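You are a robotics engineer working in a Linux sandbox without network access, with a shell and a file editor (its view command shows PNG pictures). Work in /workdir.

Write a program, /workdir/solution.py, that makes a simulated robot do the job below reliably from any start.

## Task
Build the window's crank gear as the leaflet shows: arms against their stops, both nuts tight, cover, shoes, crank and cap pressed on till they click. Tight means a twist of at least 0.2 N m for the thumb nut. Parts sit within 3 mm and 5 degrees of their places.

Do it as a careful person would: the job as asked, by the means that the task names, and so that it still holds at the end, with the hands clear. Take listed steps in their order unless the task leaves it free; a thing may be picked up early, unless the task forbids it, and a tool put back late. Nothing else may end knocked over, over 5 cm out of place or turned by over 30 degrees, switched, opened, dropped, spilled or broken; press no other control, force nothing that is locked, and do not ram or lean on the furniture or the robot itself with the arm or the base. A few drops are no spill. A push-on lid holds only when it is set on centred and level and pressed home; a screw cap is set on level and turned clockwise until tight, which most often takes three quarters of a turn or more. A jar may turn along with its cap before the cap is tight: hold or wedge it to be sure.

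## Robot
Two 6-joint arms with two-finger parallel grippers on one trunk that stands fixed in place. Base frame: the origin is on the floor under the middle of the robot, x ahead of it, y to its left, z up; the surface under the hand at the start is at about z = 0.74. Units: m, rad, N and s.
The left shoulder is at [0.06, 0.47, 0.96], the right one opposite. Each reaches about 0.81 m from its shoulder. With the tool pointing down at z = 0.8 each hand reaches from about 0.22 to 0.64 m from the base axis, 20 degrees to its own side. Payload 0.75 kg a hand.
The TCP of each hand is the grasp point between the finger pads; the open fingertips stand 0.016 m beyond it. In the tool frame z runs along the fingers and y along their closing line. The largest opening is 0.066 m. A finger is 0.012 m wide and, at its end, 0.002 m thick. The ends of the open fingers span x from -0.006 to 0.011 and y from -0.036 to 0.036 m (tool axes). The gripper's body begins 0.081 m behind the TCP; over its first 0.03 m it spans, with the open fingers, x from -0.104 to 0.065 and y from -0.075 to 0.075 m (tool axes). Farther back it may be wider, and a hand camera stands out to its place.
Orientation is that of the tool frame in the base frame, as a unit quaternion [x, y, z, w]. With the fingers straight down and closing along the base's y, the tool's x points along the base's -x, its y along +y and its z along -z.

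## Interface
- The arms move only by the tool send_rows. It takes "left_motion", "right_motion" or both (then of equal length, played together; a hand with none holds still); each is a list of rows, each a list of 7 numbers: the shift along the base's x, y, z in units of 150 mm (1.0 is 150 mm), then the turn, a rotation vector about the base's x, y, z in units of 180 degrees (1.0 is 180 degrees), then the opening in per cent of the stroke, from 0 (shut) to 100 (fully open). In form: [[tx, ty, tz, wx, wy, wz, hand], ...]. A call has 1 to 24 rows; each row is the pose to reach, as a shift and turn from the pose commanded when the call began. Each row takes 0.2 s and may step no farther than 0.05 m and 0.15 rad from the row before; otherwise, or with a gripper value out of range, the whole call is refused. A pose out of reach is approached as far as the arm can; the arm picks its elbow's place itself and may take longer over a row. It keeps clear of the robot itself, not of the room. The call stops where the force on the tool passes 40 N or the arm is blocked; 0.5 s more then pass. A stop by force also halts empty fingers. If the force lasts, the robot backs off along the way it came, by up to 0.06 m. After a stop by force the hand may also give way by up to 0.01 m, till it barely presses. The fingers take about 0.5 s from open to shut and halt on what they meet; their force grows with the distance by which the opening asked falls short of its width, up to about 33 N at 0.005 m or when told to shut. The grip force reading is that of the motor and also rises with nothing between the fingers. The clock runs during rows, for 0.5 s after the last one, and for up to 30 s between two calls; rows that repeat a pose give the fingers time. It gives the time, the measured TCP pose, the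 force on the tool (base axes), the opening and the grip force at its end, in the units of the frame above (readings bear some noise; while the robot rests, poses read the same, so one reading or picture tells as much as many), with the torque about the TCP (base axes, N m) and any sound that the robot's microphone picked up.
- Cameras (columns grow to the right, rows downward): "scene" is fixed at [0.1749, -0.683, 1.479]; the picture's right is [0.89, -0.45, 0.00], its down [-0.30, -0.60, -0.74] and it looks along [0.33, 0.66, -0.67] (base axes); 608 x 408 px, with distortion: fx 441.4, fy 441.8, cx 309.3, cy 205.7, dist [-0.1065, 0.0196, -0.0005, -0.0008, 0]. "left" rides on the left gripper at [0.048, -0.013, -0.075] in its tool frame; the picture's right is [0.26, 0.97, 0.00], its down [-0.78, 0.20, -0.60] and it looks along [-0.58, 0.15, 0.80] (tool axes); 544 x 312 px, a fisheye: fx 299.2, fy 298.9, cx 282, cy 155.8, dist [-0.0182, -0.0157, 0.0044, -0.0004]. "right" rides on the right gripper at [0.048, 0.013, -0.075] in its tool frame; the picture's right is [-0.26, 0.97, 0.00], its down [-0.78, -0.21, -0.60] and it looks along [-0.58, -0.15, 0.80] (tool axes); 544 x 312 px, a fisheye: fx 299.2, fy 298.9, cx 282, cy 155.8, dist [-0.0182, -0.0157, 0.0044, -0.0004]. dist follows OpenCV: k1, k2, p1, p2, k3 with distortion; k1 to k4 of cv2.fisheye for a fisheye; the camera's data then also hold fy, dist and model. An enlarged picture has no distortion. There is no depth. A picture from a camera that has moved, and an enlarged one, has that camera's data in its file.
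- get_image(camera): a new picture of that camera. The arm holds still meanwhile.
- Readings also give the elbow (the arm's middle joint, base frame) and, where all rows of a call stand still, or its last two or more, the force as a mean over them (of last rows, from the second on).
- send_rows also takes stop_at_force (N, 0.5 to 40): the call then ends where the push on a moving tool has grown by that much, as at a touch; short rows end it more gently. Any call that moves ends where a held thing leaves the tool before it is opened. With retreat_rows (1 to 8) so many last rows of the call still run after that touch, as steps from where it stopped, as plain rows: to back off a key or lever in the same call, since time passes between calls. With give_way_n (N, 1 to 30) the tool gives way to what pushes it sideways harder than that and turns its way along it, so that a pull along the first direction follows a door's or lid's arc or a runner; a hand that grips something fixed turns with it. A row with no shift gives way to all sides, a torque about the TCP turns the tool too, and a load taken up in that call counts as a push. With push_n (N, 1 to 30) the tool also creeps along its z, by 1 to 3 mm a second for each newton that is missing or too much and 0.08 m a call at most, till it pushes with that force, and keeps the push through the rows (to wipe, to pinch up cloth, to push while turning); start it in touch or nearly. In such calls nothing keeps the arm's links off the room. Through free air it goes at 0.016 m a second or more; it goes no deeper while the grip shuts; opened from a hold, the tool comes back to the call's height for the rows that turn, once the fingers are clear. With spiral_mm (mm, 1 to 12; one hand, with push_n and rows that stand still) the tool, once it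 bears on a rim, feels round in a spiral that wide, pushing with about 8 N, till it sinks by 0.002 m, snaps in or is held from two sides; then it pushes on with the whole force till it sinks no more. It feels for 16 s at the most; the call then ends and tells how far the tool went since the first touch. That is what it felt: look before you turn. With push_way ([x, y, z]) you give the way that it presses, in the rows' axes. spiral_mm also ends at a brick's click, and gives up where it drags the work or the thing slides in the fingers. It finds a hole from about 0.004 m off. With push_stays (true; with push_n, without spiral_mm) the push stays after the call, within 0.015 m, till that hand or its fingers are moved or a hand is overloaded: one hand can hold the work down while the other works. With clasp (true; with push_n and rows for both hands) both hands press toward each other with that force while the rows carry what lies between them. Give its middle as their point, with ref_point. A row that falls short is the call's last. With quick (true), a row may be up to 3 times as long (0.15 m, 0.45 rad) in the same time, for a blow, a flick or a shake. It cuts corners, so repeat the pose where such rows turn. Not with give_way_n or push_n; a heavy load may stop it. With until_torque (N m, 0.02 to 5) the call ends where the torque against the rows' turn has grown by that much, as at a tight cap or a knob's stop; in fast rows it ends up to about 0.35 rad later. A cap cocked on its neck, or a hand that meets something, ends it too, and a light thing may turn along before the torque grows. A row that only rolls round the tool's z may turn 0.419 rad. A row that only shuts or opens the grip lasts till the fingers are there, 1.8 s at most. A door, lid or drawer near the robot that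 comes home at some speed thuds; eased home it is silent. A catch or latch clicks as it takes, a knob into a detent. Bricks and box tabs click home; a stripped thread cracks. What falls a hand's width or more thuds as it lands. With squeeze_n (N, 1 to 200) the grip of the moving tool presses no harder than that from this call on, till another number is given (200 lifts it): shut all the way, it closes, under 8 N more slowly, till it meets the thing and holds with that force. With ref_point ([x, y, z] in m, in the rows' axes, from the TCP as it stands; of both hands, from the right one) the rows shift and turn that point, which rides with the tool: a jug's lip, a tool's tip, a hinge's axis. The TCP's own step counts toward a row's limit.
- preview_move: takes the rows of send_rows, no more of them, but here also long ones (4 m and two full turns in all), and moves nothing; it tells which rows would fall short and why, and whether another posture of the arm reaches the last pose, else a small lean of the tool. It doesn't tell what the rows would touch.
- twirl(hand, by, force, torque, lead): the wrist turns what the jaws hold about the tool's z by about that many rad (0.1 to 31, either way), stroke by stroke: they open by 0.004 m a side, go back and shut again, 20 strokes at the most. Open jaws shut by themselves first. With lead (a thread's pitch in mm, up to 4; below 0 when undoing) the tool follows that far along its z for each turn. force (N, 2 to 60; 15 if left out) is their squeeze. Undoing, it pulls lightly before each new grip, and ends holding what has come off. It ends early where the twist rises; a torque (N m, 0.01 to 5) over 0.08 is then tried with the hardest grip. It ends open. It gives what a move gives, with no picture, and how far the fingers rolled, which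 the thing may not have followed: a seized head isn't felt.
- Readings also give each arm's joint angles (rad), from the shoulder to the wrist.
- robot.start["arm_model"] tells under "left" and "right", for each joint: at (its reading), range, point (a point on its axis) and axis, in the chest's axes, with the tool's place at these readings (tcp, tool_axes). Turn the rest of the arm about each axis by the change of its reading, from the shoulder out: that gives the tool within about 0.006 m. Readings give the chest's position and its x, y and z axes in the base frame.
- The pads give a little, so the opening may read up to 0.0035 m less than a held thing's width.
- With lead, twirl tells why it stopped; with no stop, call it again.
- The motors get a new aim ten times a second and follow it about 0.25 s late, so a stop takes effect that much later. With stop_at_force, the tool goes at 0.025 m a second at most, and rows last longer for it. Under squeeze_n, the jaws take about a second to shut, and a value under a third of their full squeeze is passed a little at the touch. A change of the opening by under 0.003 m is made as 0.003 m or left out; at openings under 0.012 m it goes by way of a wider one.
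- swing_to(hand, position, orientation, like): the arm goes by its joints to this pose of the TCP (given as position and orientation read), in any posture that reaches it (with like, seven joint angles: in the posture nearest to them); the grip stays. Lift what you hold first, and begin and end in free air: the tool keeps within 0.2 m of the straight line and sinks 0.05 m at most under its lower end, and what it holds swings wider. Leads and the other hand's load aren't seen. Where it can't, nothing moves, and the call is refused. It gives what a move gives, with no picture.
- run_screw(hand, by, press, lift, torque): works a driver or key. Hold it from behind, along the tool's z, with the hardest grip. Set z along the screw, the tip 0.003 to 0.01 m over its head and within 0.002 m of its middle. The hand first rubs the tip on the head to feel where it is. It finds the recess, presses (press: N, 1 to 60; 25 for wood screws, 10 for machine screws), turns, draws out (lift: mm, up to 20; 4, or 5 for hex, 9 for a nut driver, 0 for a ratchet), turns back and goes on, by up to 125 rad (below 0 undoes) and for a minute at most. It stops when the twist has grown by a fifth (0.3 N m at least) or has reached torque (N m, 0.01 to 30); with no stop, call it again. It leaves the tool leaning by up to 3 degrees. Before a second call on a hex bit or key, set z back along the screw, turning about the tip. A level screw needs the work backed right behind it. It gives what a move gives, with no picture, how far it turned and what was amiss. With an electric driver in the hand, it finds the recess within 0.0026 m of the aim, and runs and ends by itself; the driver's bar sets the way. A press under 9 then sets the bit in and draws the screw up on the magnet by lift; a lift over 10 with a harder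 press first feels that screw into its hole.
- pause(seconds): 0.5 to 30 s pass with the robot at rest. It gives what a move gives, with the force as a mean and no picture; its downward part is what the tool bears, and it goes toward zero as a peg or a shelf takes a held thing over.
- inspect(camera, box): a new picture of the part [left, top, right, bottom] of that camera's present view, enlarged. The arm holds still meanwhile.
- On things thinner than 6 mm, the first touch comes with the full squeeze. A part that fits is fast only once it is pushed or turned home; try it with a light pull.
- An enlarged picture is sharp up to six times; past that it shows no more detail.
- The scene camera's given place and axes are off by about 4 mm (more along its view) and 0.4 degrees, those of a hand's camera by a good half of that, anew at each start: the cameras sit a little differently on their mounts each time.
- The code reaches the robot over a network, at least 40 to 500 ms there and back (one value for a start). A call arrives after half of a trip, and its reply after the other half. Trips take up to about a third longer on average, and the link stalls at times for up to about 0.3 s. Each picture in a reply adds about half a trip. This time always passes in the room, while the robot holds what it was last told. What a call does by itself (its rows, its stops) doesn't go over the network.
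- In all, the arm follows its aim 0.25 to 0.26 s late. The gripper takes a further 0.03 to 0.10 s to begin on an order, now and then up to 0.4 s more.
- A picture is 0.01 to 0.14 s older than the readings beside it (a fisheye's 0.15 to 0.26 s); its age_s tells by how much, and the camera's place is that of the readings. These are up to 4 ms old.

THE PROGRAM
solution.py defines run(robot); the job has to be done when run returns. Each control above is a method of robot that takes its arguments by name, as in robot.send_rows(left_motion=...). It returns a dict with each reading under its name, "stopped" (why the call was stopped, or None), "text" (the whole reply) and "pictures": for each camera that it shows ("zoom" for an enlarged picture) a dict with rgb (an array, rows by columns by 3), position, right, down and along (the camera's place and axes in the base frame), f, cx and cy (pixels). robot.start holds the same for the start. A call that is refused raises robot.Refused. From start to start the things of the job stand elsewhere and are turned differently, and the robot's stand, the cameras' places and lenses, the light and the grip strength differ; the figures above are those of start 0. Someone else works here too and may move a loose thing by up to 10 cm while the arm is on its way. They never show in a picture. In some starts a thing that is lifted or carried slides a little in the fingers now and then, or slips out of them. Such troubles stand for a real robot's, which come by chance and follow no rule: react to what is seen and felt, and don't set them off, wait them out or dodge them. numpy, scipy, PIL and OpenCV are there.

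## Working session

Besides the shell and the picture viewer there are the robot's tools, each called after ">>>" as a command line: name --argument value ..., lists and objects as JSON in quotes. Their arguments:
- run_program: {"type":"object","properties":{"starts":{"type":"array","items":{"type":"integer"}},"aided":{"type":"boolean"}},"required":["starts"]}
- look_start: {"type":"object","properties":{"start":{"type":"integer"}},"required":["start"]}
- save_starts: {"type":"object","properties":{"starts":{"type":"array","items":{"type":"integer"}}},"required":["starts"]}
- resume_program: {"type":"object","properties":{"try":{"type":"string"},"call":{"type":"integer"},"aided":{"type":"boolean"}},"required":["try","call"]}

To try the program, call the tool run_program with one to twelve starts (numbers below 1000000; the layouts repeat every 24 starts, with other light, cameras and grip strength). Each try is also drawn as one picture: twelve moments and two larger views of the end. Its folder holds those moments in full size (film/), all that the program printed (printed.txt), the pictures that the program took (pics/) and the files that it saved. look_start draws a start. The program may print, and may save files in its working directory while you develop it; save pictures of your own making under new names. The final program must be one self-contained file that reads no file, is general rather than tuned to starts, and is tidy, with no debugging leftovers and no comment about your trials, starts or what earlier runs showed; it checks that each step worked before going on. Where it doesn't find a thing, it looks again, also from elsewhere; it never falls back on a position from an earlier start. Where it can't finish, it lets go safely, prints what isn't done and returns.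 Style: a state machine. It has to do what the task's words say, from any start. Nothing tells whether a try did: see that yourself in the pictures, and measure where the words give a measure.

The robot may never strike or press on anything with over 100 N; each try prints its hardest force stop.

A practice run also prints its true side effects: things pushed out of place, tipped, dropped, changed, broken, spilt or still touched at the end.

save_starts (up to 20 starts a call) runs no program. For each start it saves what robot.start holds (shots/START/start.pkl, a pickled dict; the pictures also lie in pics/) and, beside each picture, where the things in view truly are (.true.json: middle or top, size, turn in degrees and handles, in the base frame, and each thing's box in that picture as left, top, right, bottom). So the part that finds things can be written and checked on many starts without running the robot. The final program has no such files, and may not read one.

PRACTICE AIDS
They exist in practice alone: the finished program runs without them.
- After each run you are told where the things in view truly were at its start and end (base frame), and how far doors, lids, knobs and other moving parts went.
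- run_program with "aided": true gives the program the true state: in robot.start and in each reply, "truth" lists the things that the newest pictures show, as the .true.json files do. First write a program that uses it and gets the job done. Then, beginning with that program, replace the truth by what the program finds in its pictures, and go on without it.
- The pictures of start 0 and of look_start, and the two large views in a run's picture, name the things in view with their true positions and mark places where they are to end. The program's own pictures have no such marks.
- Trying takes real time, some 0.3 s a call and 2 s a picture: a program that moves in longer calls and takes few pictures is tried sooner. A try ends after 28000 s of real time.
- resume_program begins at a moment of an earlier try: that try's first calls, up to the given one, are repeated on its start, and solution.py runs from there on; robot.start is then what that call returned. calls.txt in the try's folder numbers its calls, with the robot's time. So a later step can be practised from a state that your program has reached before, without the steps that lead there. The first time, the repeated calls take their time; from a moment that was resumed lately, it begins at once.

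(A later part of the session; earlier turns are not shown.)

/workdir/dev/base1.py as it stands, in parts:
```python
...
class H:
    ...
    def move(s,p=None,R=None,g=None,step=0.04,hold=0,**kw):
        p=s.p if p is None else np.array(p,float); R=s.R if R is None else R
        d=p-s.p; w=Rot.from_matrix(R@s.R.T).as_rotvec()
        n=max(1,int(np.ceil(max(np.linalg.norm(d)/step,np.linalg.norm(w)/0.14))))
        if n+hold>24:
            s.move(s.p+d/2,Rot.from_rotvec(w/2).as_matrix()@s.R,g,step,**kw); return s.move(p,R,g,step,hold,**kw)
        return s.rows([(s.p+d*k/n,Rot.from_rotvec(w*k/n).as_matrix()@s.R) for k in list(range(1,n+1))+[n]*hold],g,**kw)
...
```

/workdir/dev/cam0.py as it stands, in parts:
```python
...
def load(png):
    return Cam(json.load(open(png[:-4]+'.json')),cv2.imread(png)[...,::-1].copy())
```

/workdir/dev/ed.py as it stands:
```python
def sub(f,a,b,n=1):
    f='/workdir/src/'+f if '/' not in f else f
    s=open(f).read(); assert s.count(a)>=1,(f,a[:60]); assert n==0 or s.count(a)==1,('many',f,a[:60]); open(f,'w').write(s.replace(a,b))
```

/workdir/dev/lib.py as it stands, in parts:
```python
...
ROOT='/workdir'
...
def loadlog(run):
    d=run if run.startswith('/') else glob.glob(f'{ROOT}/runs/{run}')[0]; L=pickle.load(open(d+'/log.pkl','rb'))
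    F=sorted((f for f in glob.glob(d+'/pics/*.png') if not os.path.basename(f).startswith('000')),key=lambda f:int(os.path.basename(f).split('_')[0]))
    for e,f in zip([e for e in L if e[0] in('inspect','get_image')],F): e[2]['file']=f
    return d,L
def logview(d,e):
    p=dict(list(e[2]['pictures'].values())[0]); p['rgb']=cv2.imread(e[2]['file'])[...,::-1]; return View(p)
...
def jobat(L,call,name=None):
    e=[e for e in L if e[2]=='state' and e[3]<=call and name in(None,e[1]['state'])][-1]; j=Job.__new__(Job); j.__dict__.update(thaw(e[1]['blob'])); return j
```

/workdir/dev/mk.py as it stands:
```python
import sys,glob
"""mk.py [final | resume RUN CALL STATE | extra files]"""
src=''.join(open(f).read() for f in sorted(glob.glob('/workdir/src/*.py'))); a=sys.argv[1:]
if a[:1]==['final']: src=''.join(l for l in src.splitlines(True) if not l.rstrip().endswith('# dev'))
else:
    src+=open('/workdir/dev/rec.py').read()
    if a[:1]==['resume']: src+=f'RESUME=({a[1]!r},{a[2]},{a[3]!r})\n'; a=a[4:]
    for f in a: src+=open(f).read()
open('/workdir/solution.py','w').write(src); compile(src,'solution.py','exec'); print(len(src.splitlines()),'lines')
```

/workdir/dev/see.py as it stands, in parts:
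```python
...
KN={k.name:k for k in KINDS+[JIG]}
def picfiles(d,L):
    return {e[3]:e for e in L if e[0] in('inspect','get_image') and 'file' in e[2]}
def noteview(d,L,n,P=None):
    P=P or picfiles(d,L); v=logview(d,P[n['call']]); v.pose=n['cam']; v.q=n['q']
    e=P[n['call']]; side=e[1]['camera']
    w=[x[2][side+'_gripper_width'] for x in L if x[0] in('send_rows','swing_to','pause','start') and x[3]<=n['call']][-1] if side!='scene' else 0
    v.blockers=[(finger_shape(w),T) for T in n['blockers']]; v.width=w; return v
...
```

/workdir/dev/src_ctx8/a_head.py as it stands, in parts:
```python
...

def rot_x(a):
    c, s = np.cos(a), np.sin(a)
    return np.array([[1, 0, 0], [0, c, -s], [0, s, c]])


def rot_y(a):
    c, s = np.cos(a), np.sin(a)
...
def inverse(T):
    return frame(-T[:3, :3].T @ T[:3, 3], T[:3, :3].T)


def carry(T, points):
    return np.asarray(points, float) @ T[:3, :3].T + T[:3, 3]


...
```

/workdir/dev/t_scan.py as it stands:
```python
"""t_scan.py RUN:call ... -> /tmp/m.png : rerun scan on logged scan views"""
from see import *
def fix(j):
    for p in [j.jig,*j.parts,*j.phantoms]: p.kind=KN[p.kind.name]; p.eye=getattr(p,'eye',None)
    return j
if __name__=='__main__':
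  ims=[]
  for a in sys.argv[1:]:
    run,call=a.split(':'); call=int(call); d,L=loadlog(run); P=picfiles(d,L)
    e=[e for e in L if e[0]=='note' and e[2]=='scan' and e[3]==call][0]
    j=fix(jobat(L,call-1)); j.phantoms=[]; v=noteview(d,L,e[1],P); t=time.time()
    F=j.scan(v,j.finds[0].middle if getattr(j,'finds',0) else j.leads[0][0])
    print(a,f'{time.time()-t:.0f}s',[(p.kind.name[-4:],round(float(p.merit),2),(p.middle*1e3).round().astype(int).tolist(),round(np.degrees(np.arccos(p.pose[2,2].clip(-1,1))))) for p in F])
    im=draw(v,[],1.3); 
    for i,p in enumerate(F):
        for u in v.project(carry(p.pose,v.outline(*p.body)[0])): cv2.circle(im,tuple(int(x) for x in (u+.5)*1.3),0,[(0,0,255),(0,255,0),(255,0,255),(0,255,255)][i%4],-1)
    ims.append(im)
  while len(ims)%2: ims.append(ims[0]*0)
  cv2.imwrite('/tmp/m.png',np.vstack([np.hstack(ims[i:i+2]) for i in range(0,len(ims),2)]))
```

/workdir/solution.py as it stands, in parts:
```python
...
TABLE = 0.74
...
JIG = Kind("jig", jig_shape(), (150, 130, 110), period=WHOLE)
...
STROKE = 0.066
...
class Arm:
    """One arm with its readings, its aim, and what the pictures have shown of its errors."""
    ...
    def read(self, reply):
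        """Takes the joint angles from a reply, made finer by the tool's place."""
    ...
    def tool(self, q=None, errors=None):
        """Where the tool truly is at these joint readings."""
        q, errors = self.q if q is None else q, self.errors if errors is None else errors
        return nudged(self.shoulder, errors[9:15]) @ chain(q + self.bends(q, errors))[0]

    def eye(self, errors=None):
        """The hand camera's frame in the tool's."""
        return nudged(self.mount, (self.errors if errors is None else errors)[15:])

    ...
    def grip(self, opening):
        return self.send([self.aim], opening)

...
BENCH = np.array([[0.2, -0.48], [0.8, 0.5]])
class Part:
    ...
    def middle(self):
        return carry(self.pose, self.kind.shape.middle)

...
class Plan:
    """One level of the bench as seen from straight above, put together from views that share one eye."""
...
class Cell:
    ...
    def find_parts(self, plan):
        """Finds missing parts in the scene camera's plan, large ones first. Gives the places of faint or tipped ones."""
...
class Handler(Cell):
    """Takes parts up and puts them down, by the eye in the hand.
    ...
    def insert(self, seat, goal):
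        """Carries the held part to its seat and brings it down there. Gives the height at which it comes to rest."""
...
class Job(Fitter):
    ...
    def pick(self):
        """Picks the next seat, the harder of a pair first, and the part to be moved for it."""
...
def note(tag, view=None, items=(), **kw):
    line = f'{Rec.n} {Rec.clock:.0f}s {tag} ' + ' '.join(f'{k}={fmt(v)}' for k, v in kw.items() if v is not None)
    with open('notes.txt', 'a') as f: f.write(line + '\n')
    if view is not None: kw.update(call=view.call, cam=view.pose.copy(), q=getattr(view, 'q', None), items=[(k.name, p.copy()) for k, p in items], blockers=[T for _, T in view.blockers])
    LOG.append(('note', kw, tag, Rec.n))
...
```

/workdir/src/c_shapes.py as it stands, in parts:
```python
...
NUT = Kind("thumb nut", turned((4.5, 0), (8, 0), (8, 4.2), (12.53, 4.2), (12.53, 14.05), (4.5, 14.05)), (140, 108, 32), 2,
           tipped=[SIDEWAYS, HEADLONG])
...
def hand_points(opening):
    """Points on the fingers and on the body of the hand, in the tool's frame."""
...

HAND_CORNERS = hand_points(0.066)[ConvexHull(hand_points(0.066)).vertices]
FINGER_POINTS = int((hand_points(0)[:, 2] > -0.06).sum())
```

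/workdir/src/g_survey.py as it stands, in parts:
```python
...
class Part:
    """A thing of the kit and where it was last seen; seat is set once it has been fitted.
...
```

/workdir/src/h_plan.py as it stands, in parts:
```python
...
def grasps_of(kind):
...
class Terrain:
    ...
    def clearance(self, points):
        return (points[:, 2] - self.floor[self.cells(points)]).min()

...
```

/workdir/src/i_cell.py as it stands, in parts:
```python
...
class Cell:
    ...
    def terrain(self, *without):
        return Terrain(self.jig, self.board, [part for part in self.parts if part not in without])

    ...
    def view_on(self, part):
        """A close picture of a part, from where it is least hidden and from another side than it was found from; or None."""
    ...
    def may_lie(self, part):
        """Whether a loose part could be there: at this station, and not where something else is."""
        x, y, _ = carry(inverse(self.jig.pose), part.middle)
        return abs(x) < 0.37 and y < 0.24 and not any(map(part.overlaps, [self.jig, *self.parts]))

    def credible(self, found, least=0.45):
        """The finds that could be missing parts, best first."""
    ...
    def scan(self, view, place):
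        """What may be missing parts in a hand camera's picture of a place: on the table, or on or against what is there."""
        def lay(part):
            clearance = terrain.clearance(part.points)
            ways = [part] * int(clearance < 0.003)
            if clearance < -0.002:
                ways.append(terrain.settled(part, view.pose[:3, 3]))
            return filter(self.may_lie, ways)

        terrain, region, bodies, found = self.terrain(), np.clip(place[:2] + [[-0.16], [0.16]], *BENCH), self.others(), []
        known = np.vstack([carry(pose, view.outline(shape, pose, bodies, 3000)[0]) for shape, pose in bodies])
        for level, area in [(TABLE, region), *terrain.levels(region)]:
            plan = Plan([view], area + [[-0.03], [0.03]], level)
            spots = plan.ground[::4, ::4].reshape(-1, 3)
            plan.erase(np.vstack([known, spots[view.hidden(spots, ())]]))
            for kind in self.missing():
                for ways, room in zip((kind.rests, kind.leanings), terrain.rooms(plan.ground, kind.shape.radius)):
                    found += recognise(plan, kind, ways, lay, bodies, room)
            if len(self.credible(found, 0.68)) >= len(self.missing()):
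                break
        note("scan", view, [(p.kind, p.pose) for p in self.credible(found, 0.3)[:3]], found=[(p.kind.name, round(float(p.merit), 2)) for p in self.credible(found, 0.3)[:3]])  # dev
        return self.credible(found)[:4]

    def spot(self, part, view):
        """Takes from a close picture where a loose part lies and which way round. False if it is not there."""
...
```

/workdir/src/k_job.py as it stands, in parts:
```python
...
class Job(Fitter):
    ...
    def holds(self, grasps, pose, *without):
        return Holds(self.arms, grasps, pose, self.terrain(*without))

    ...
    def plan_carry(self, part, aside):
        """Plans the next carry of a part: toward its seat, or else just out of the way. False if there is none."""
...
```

View /tmp/m.png

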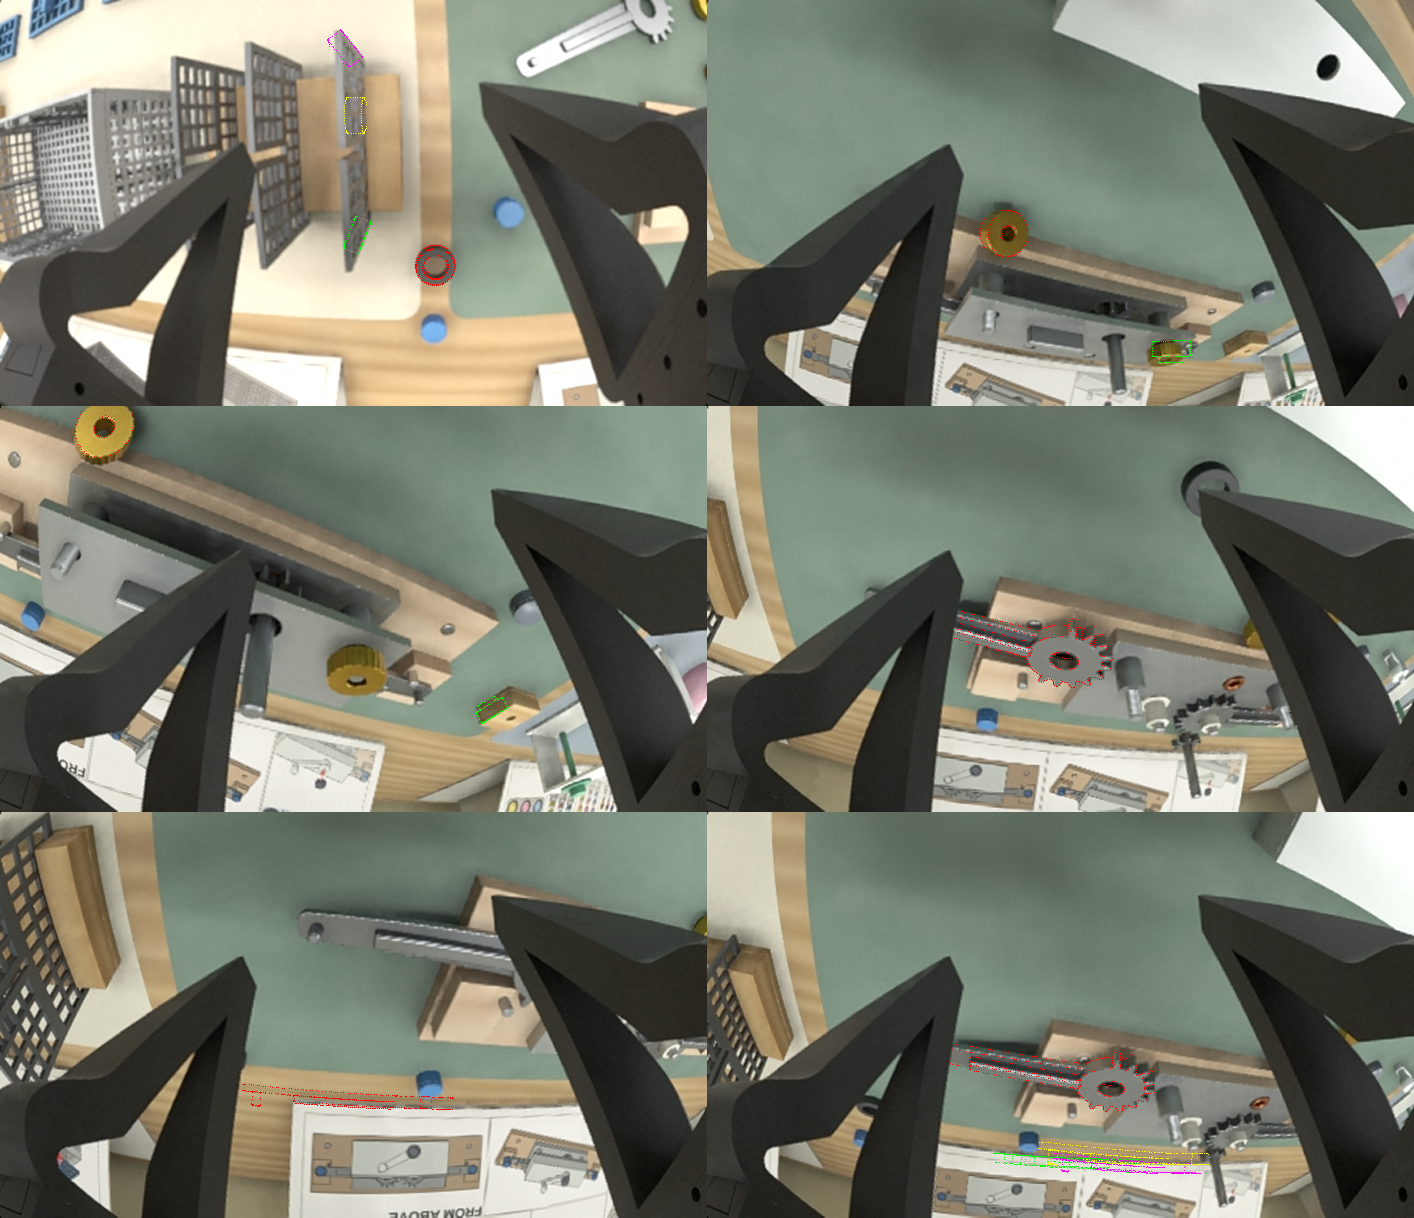

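```bash
cd /workdir && cat > dev/a_tmp.py <<'E'
from see import *
X=[]
for run in sorted(glob.glob(ROOT+'/runs/02[12]_*')):
    L=pickle.load(open(run+'/log.pkl','rb')); e=[e for e in L if e[2]=='state' and e[1]['state']=='pick'][0]; j=jobat(L,e[3],'pick')
    X+=[(*(carry(inverse(j.jig.pose),p.middle)[:2]*1e3).round().tolist(),p.kind.name,run[-2:]) for p in j.parts]
print(sorted(set(x for x in X if abs(x[0])>265))); print(sorted(set(x for x in X if x[1]>110)))
from t_scan import fix
d,L=loadlog('022_start0'); j=fix(jobat(L,665)); P=picfiles(d,L)
e=[e for e in L if e[0]=='note' and e[2]=='scan' and e[3]==662][0]; v=noteview(d,L,e[1],P); F=j.scan(v,j.leads[0][0]); p=F[0]
for c in (636,666):
    e=[e for e in L if e[0]=='note' and e[2]=='scan' and e[3]==c][0]; q=Part(p.kind,p.pose); print(j.spot(q,noteview(d,L,e[1],P)), q.middle*1e3, np.degrees(np.arccos(q.pose[2,2])), j.terrain().clearance(q.points))
j.parts.append(p); j.seat=[s for s in j.seats if not s.done][0]
for s in j.seats: s.kind=KN[s.kind.name]; s.presses=0
t=time.time(); print(j.plan_carry(p,False), j.move.price, j.direct, j.move.grasp.firm, time.time()-t)
print(np.sort(j.holds(grasps_of(NUT),p.pose,p).prices.ravel())[:8])
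E
cd dev; python a_tmp.py
```

```text
[(-341.0, -167.0, 'crank', 't5'), (-298.0, 94.0, 'spindle', 't1'), (-294.0, 92.0, 'spindle', '25'), (-294.0, 94.0, 'spindle', 't7'), (-292.0, -17.0, 'collar', 't9'), (-289.0, -23.0, 'bushing', 't2'), (-284.0, -105.0, 'crank', 't3'), (-282.0, -81.0, 'spindle', 't4'), (-282.0, 165.0, 'bushing', '11'), (-280.0, -82.0, 'spindle', '28'), (-278.0, -37.0, 'spindle', 't6'), (-270.0, -108.0, 'crank', 't2'), (-268.0, -137.0, 'crank', 't1'), (-266.0, -179.0, 'top plate', '28'), (271.0, 75.0, 'shoe', '25'), (273.0, 74.0, 'shoe', 't1'), (281.0, -275.0, 'bearing', 't9'), (283.0, 165.0, 'shoe', 't0'), (284.0, -77.0, 'shoe', 't6'), (297.0, 117.0, 'shoe', 't8'), (298.0, 62.0, 'spacer ring', 't3'), (299.0, -104.0, 'spacer ring', '10'), (300.0, 110.0, 'shoe', 't3'), (304.0, -177.0, 'spacer ring', '25'), (306.0, -178.0, 'spacer ring', 't1'), (311.0, -101.0, 'shoe', '11'), (315.0, 159.0, 'spacer ring', 't2')]
[(-282.0, 165.0, 'bushing', '11'), (-35.0, 114.0, 'bushing', 't9'), (189.0, 138.0, 'spacer ring', 't4'), (190.0, 137.0, 'spacer ring', '28'), (236.0, 162.0, 'shoe', 't2'), (243.0, 132.0, 'shoe', '10'), (260.0, 146.0, 'shoe', 't4'), (260.0, 204.0, 'spacer ring', 't6'), (261.0, 145.0, 'shoe', '28'), (265.0, 150.0, 'shoe', 't7'), (283.0, 165.0, 'shoe', 't0'), (297.0, 117.0, 'shoe', 't8'), (315.0, 159.0, 'spacer ring', 't2')]
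True [ 473.95 -108.15  753.24] 51.169235772770925 0.0017073909689686584
True [ 474.54 -108.25  752.12] 54.83912914988853 0.0002534831197107401
True 3.1008546189386372 True True 0.21078228950500488
[1.26 2.02 2.16 2.28 2.48 2.5  2.52 2.64]
```

```bash
cd /workdir && python - <<'E'
import sys; sys.path.insert(0,'dev')
from ed import sub
sub('i_cell.py','''        return abs(x) < 0.37 and y < 0.24 and not any(map(part.overlaps, [self.jig, *self.parts]))''','''        side = 0.33 if part.kind.leanings and part.pose[2, 2] < 0.95 else 0.39
        return abs(x) < side and y < 0.25 and not any(map(part.overlaps, [self.jig, *self.parts]))''')
sub('i_cell.py','self.credible(found, 0.68)','self.credible(found, 0.6)')
E
cat > dev/drops.py <<'E'

_follow, _take, DROP = Arm.follow, Handler.take, dict(armed=False, seen=set(), rng=None)
def _take2(self, part, move):
    _take(self, part, move)
    if DROP['rng'] is None: DROP['rng'] = np.random.default_rng(int(abs(self.jig.pose[0, 3]) * 1e7))
    DROP['armed'] = id(self.seat) not in DROP['seen'] and DROP['rng'].random() < 0.4
    DROP['seen'].add(id(self.seat))
def _follow2(self, path, opening=None, stride=0.044, push=np.zeros(6)):
    if DROP['armed'] and len(self.load) and stride == 0.03:
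        DROP['armed'] = False
        _follow(self, path[:DROP['rng'].integers(1, len(path) + 1)], None, stride)
        note('DROP', at=self.tool()[:3, 3] - [0.5, 0, TABLE]); self.grip(min(STROKE, self.width + 0.012)); self.grip(0)
    return _follow(self, path, opening, stride, push)
Arm.follow, Handler.take = _follow2, _take2
E
cat dev/mock.py | head -60; python dev/mk.py dev/drops.py; python -m pyflakes solution.py 2>&1 | head
```

```text
import pickle,numpy as np,kin0
from scipy.spatial.transform import Rotation as Rot
class Refused(Exception): pass
class Mock:
    Refused=Refused
    def __init__(s,k):
        s.start=pickle.load(open(f'/workdir/shots/{k}/start.pkl','rb')); s.P={h:kin0.fk(h,kin0.qread(h,s.start)) for h in('left','right')}; s.w={h:.066 for h in s.P}; s.t=0; s.M={}
        for h,(p,R) in s.P.items():
            c=s.start['pictures'][h]; s.M[h]=(R.T@(c['position']-p),R.T@np.array([c['right'],c['down'],c['along']]).T)
    def reply(s):
        r=dict(stopped=None,text='',clock=s.t,pictures={})
        for h,(p,R) in s.P.items():
            q=kin0.ik(h,p,R); assert q is not None,'reach'; q=q+[0,.024,.009,0,.004,0]; p,R=kin0.fk(h,q)
            r.update({h+'_position':list(p),h+'_orientation':list(Rot.from_matrix(R).as_quat()),h+'_joint angles':list(np.insert(q*kin0.SG[h],2,0)),h+'_gripper_width':s.w[h],h+'_contact_force':[0,0,0],h+'_wrist_torque':[0,0,0],h+'_finger_force':0})
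        return r
    def swing_to(s,hand,position,orientation,like): s.P[hand]=(np.array(position),Rot.from_quat(orientation).as_matrix()); s.t+=3; return s.reply()
    def send_rows(s,**kw):
        for h in s.P:
            if h+'_motion' not in kw: continue
            rows=np.array(kw[h+'_motion']); assert 1<=len(rows)<=24; p,R=s.P[h]; lp,lR=p,R
            for r in rows:
                a,B=p+r[:3]*.15,Rot.from_rotvec(r[3:6]*np.pi).as_matrix()@R
                assert np.linalg.norm(a-lp)<.05 and Rot.from_matrix(B@lR.T).magnitude()<.15 and 0<=r[6]<=100,(a-lp,Rot.from_matrix(B@lR.T).magnitude()); lp,lR=a,B
                assert kin0.ik(h,a,B) is not None
            s.P[h]=(lp,lR); s.w[h]=r[6]*.00066; s.t+=.2*len(rows)+.5
        return s.reply()
    def get_image(s,camera,key=None):
        c=dict(s.start['pictures'][camera])
        if camera in s.P:
            p,R=kin0.fk(camera,kin0.qread(camera,s.reply())); C=R@s.M[camera][1]; c.update(position=p+R@s.M[camera][0],right=C[:,0],down=C[:,1],along=C[:,2])
        s.t+=.3; return dict(pictures={key or camera:c})
    def inspect(s,camera,box): return s.get_image(camera,'zoom')
2396 lines
python3.13: No module named pyflakes
```

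```bash
cd /workdir && cat > dev/lint.py <<'E'
import ast,builtins,sys,re,collections
src=open('/workdir/solution.py').read(); t=ast.parse(src)
defined=set(dir(builtins))
for n in ast.walk(t):
    if isinstance(n,(ast.FunctionDef,ast.ClassDef)): defined.add(n.name)
    elif isinstance(n,ast.Name) and isinstance(n.ctx,ast.Store): defined.add(n.id)
    elif isinstance(n,ast.arg): defined.add(n.arg)
    elif isinstance(n,ast.alias): defined.add((n.asname or n.name).split('.')[0])
    elif isinstance(n,ast.ExceptHandler) and n.name: defined.add(n.name)
print('undefined',{n.id for n in ast.walk(t) if isinstance(n,ast.Name) and n.id not in defined})
words=collections.Counter(re.findall(r'\w+',src))
print('once',[w for w in defined-set(dir(builtins)) if words[w]==1])
attrs={n.attr for n in ast.walk(t) if isinstance(n,ast.Attribute) and isinstance(n.ctx,ast.Store)}|defined
print('attrs',{n.attr for n in ast.walk(t) if isinstance(n,ast.Attribute) and isinstance(n.value,ast.Name) and n.value.id in('self','arm','seat','part','grasp','move','kind','view') and n.attr not in attrs})
print('long',[i+1 for i,l in enumerate(src.splitlines()) if len(l)>130 and not l.endswith('# dev')][:20])
E
python dev/mk.py final && python dev/lint.py; python dev/mk.py dev/drops.py; cat > dev/a_tmp.py <<'E'
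from see import *
from t_scan import fix
for run in ('022_start7','022_start3','022_start5'):
    d,L=loadlog(run); P=picfiles(d,L)
    j=fix(jobat(L,17,'choose')); j.finds=[]
    for s in j.seats: s.kind=KN[s.kind.name]; s.presses=0
    j.jig.kind=JIG
    old=j.parts; j.parts=[]; t=time.time()
    plan=Plan([logview(d,e) for e in L if e[0]=='inspect' and e[3]<18],BENCH); F=j.find_parts(plan)
    print(run,len(j.parts),[(p.kind.name,round(p.merit,2),p.middle.round(3),round(p.pose[2,2],1)) for p in F],f'{time.time()-t:.0f}s')
    j.view_from=lambda arm,q: (arm.side,q.round(2),(arm.tool(q)@arm.eye())[:3,3])
    t=time.time(); print([j.view_on(p) for p in j.parts[-2:]],f'{time.time()-t:.1f}s')
    t=time.time(); print(j.pick().__name__, j.chosen.kind.name, j.aside, j.move.price,f'{time.time()-t:.1f}s')
E
cd dev; python a_tmp.py
```

```text
2292 lines
undefined set()
once ['rot_x', 'HAND_CORNERS']
attrs set()
long [363, 628, 2146]
2396 lines
022_start7 16 [('cap', np.float64(0.64), array([0.43, 0.23, 0.75]), np.float64(1.0)), ('cap', np.float64(0.6), array([0.74, 0.13, 0.75]), np.float64(0.0)), ('cap', np.float64(0.53), array([0.71, 0.01, 0.75]), np.float64(0.0)), ('cap', np.float64(0.5), array([0.71, 0.03, 0.75]), np.float64(-0.0)), ('cap', np.float64(0.49), array([0.7 , 0.05, 0.75]), np.float64(0.0))] 26s
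[('left', array([-0.71,  0.88,  0.94,  0.01,  1.22, -0.06]), array([0.45, 0.12, 0.9 ])), ('right', array([ 0.66,  0.64,  1.53, -0.02,  0.77,  0.06]), array([ 0.41, -0.18,  0.86]))] 0.4s
look spacer ring True 7.310438023332251 4.9sTraceback (most recent call last):
  File "/workdir/dev/a_tmp.py", line 5, in <module>
    j=fix(jobat(L,17,'choose')); j.finds=[]
          ~~~~~^^^^^^^^^^^^^^^
  File "/workdir/dev/lib.py", line 30, in jobat
    e=[e for e in L if e[2]=='state' and e[3]<=call and name in(None,e[1]['state'])][-1]; j=Job.__new__(Job); j.__dict__.update(thaw(e[1]['blob'])); return j
      ~~~~~~~~~~~~~~~~~~~~~~~~~~~~~~~~~~~~~~~~~~~~~~~~~~~~~~~~~~~~~~~~~~~~~~~~~~~~~~^^^^
IndexError: list index out of range
```

```bash
cd /workdir && python - <<'E'
import sys,re; sys.path.insert(0,'dev')
from ed import sub
sub('i_cell.py','''        x, y, _ = carry(inverse(self.jig.pose), part.middle)
        side = 0.33 if part.kind.leanings and part.pose[2, 2] < 0.95 else 0.39
        return abs(x) < side and y < 0.25 and not any(map(part.overlaps, [self.jig, *self.parts]))''','''        (x, y, _), (u, v, _) = (carry(inverse(pose), part.middle) for pose in (self.jig.pose, self.board))
        side = 0.33 if part.kind.leanings and part.pose[2, 2] < 0.95 else 0.39
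        return (abs(x) < side and y < 0.25 and (abs(u) > 0.2 or v < 0.01)
                and not any(map(part.overlaps, [self.jig, *self.parts])))''')
sub('a_head.py','''def rot_x(a):
    c, s = np.cos(a), np.sin(a)
    return np.array([[1, 0, 0], [0, c, -s], [0, s, c]])


''','')
sub('c_shapes.py','''HAND_CORNERS = hand_points(0.066)[ConvexHull(hand_points(0.066)).vertices]
''','')
E
python dev/mk.py dev/drops.py
```

```text
2391 lines
```

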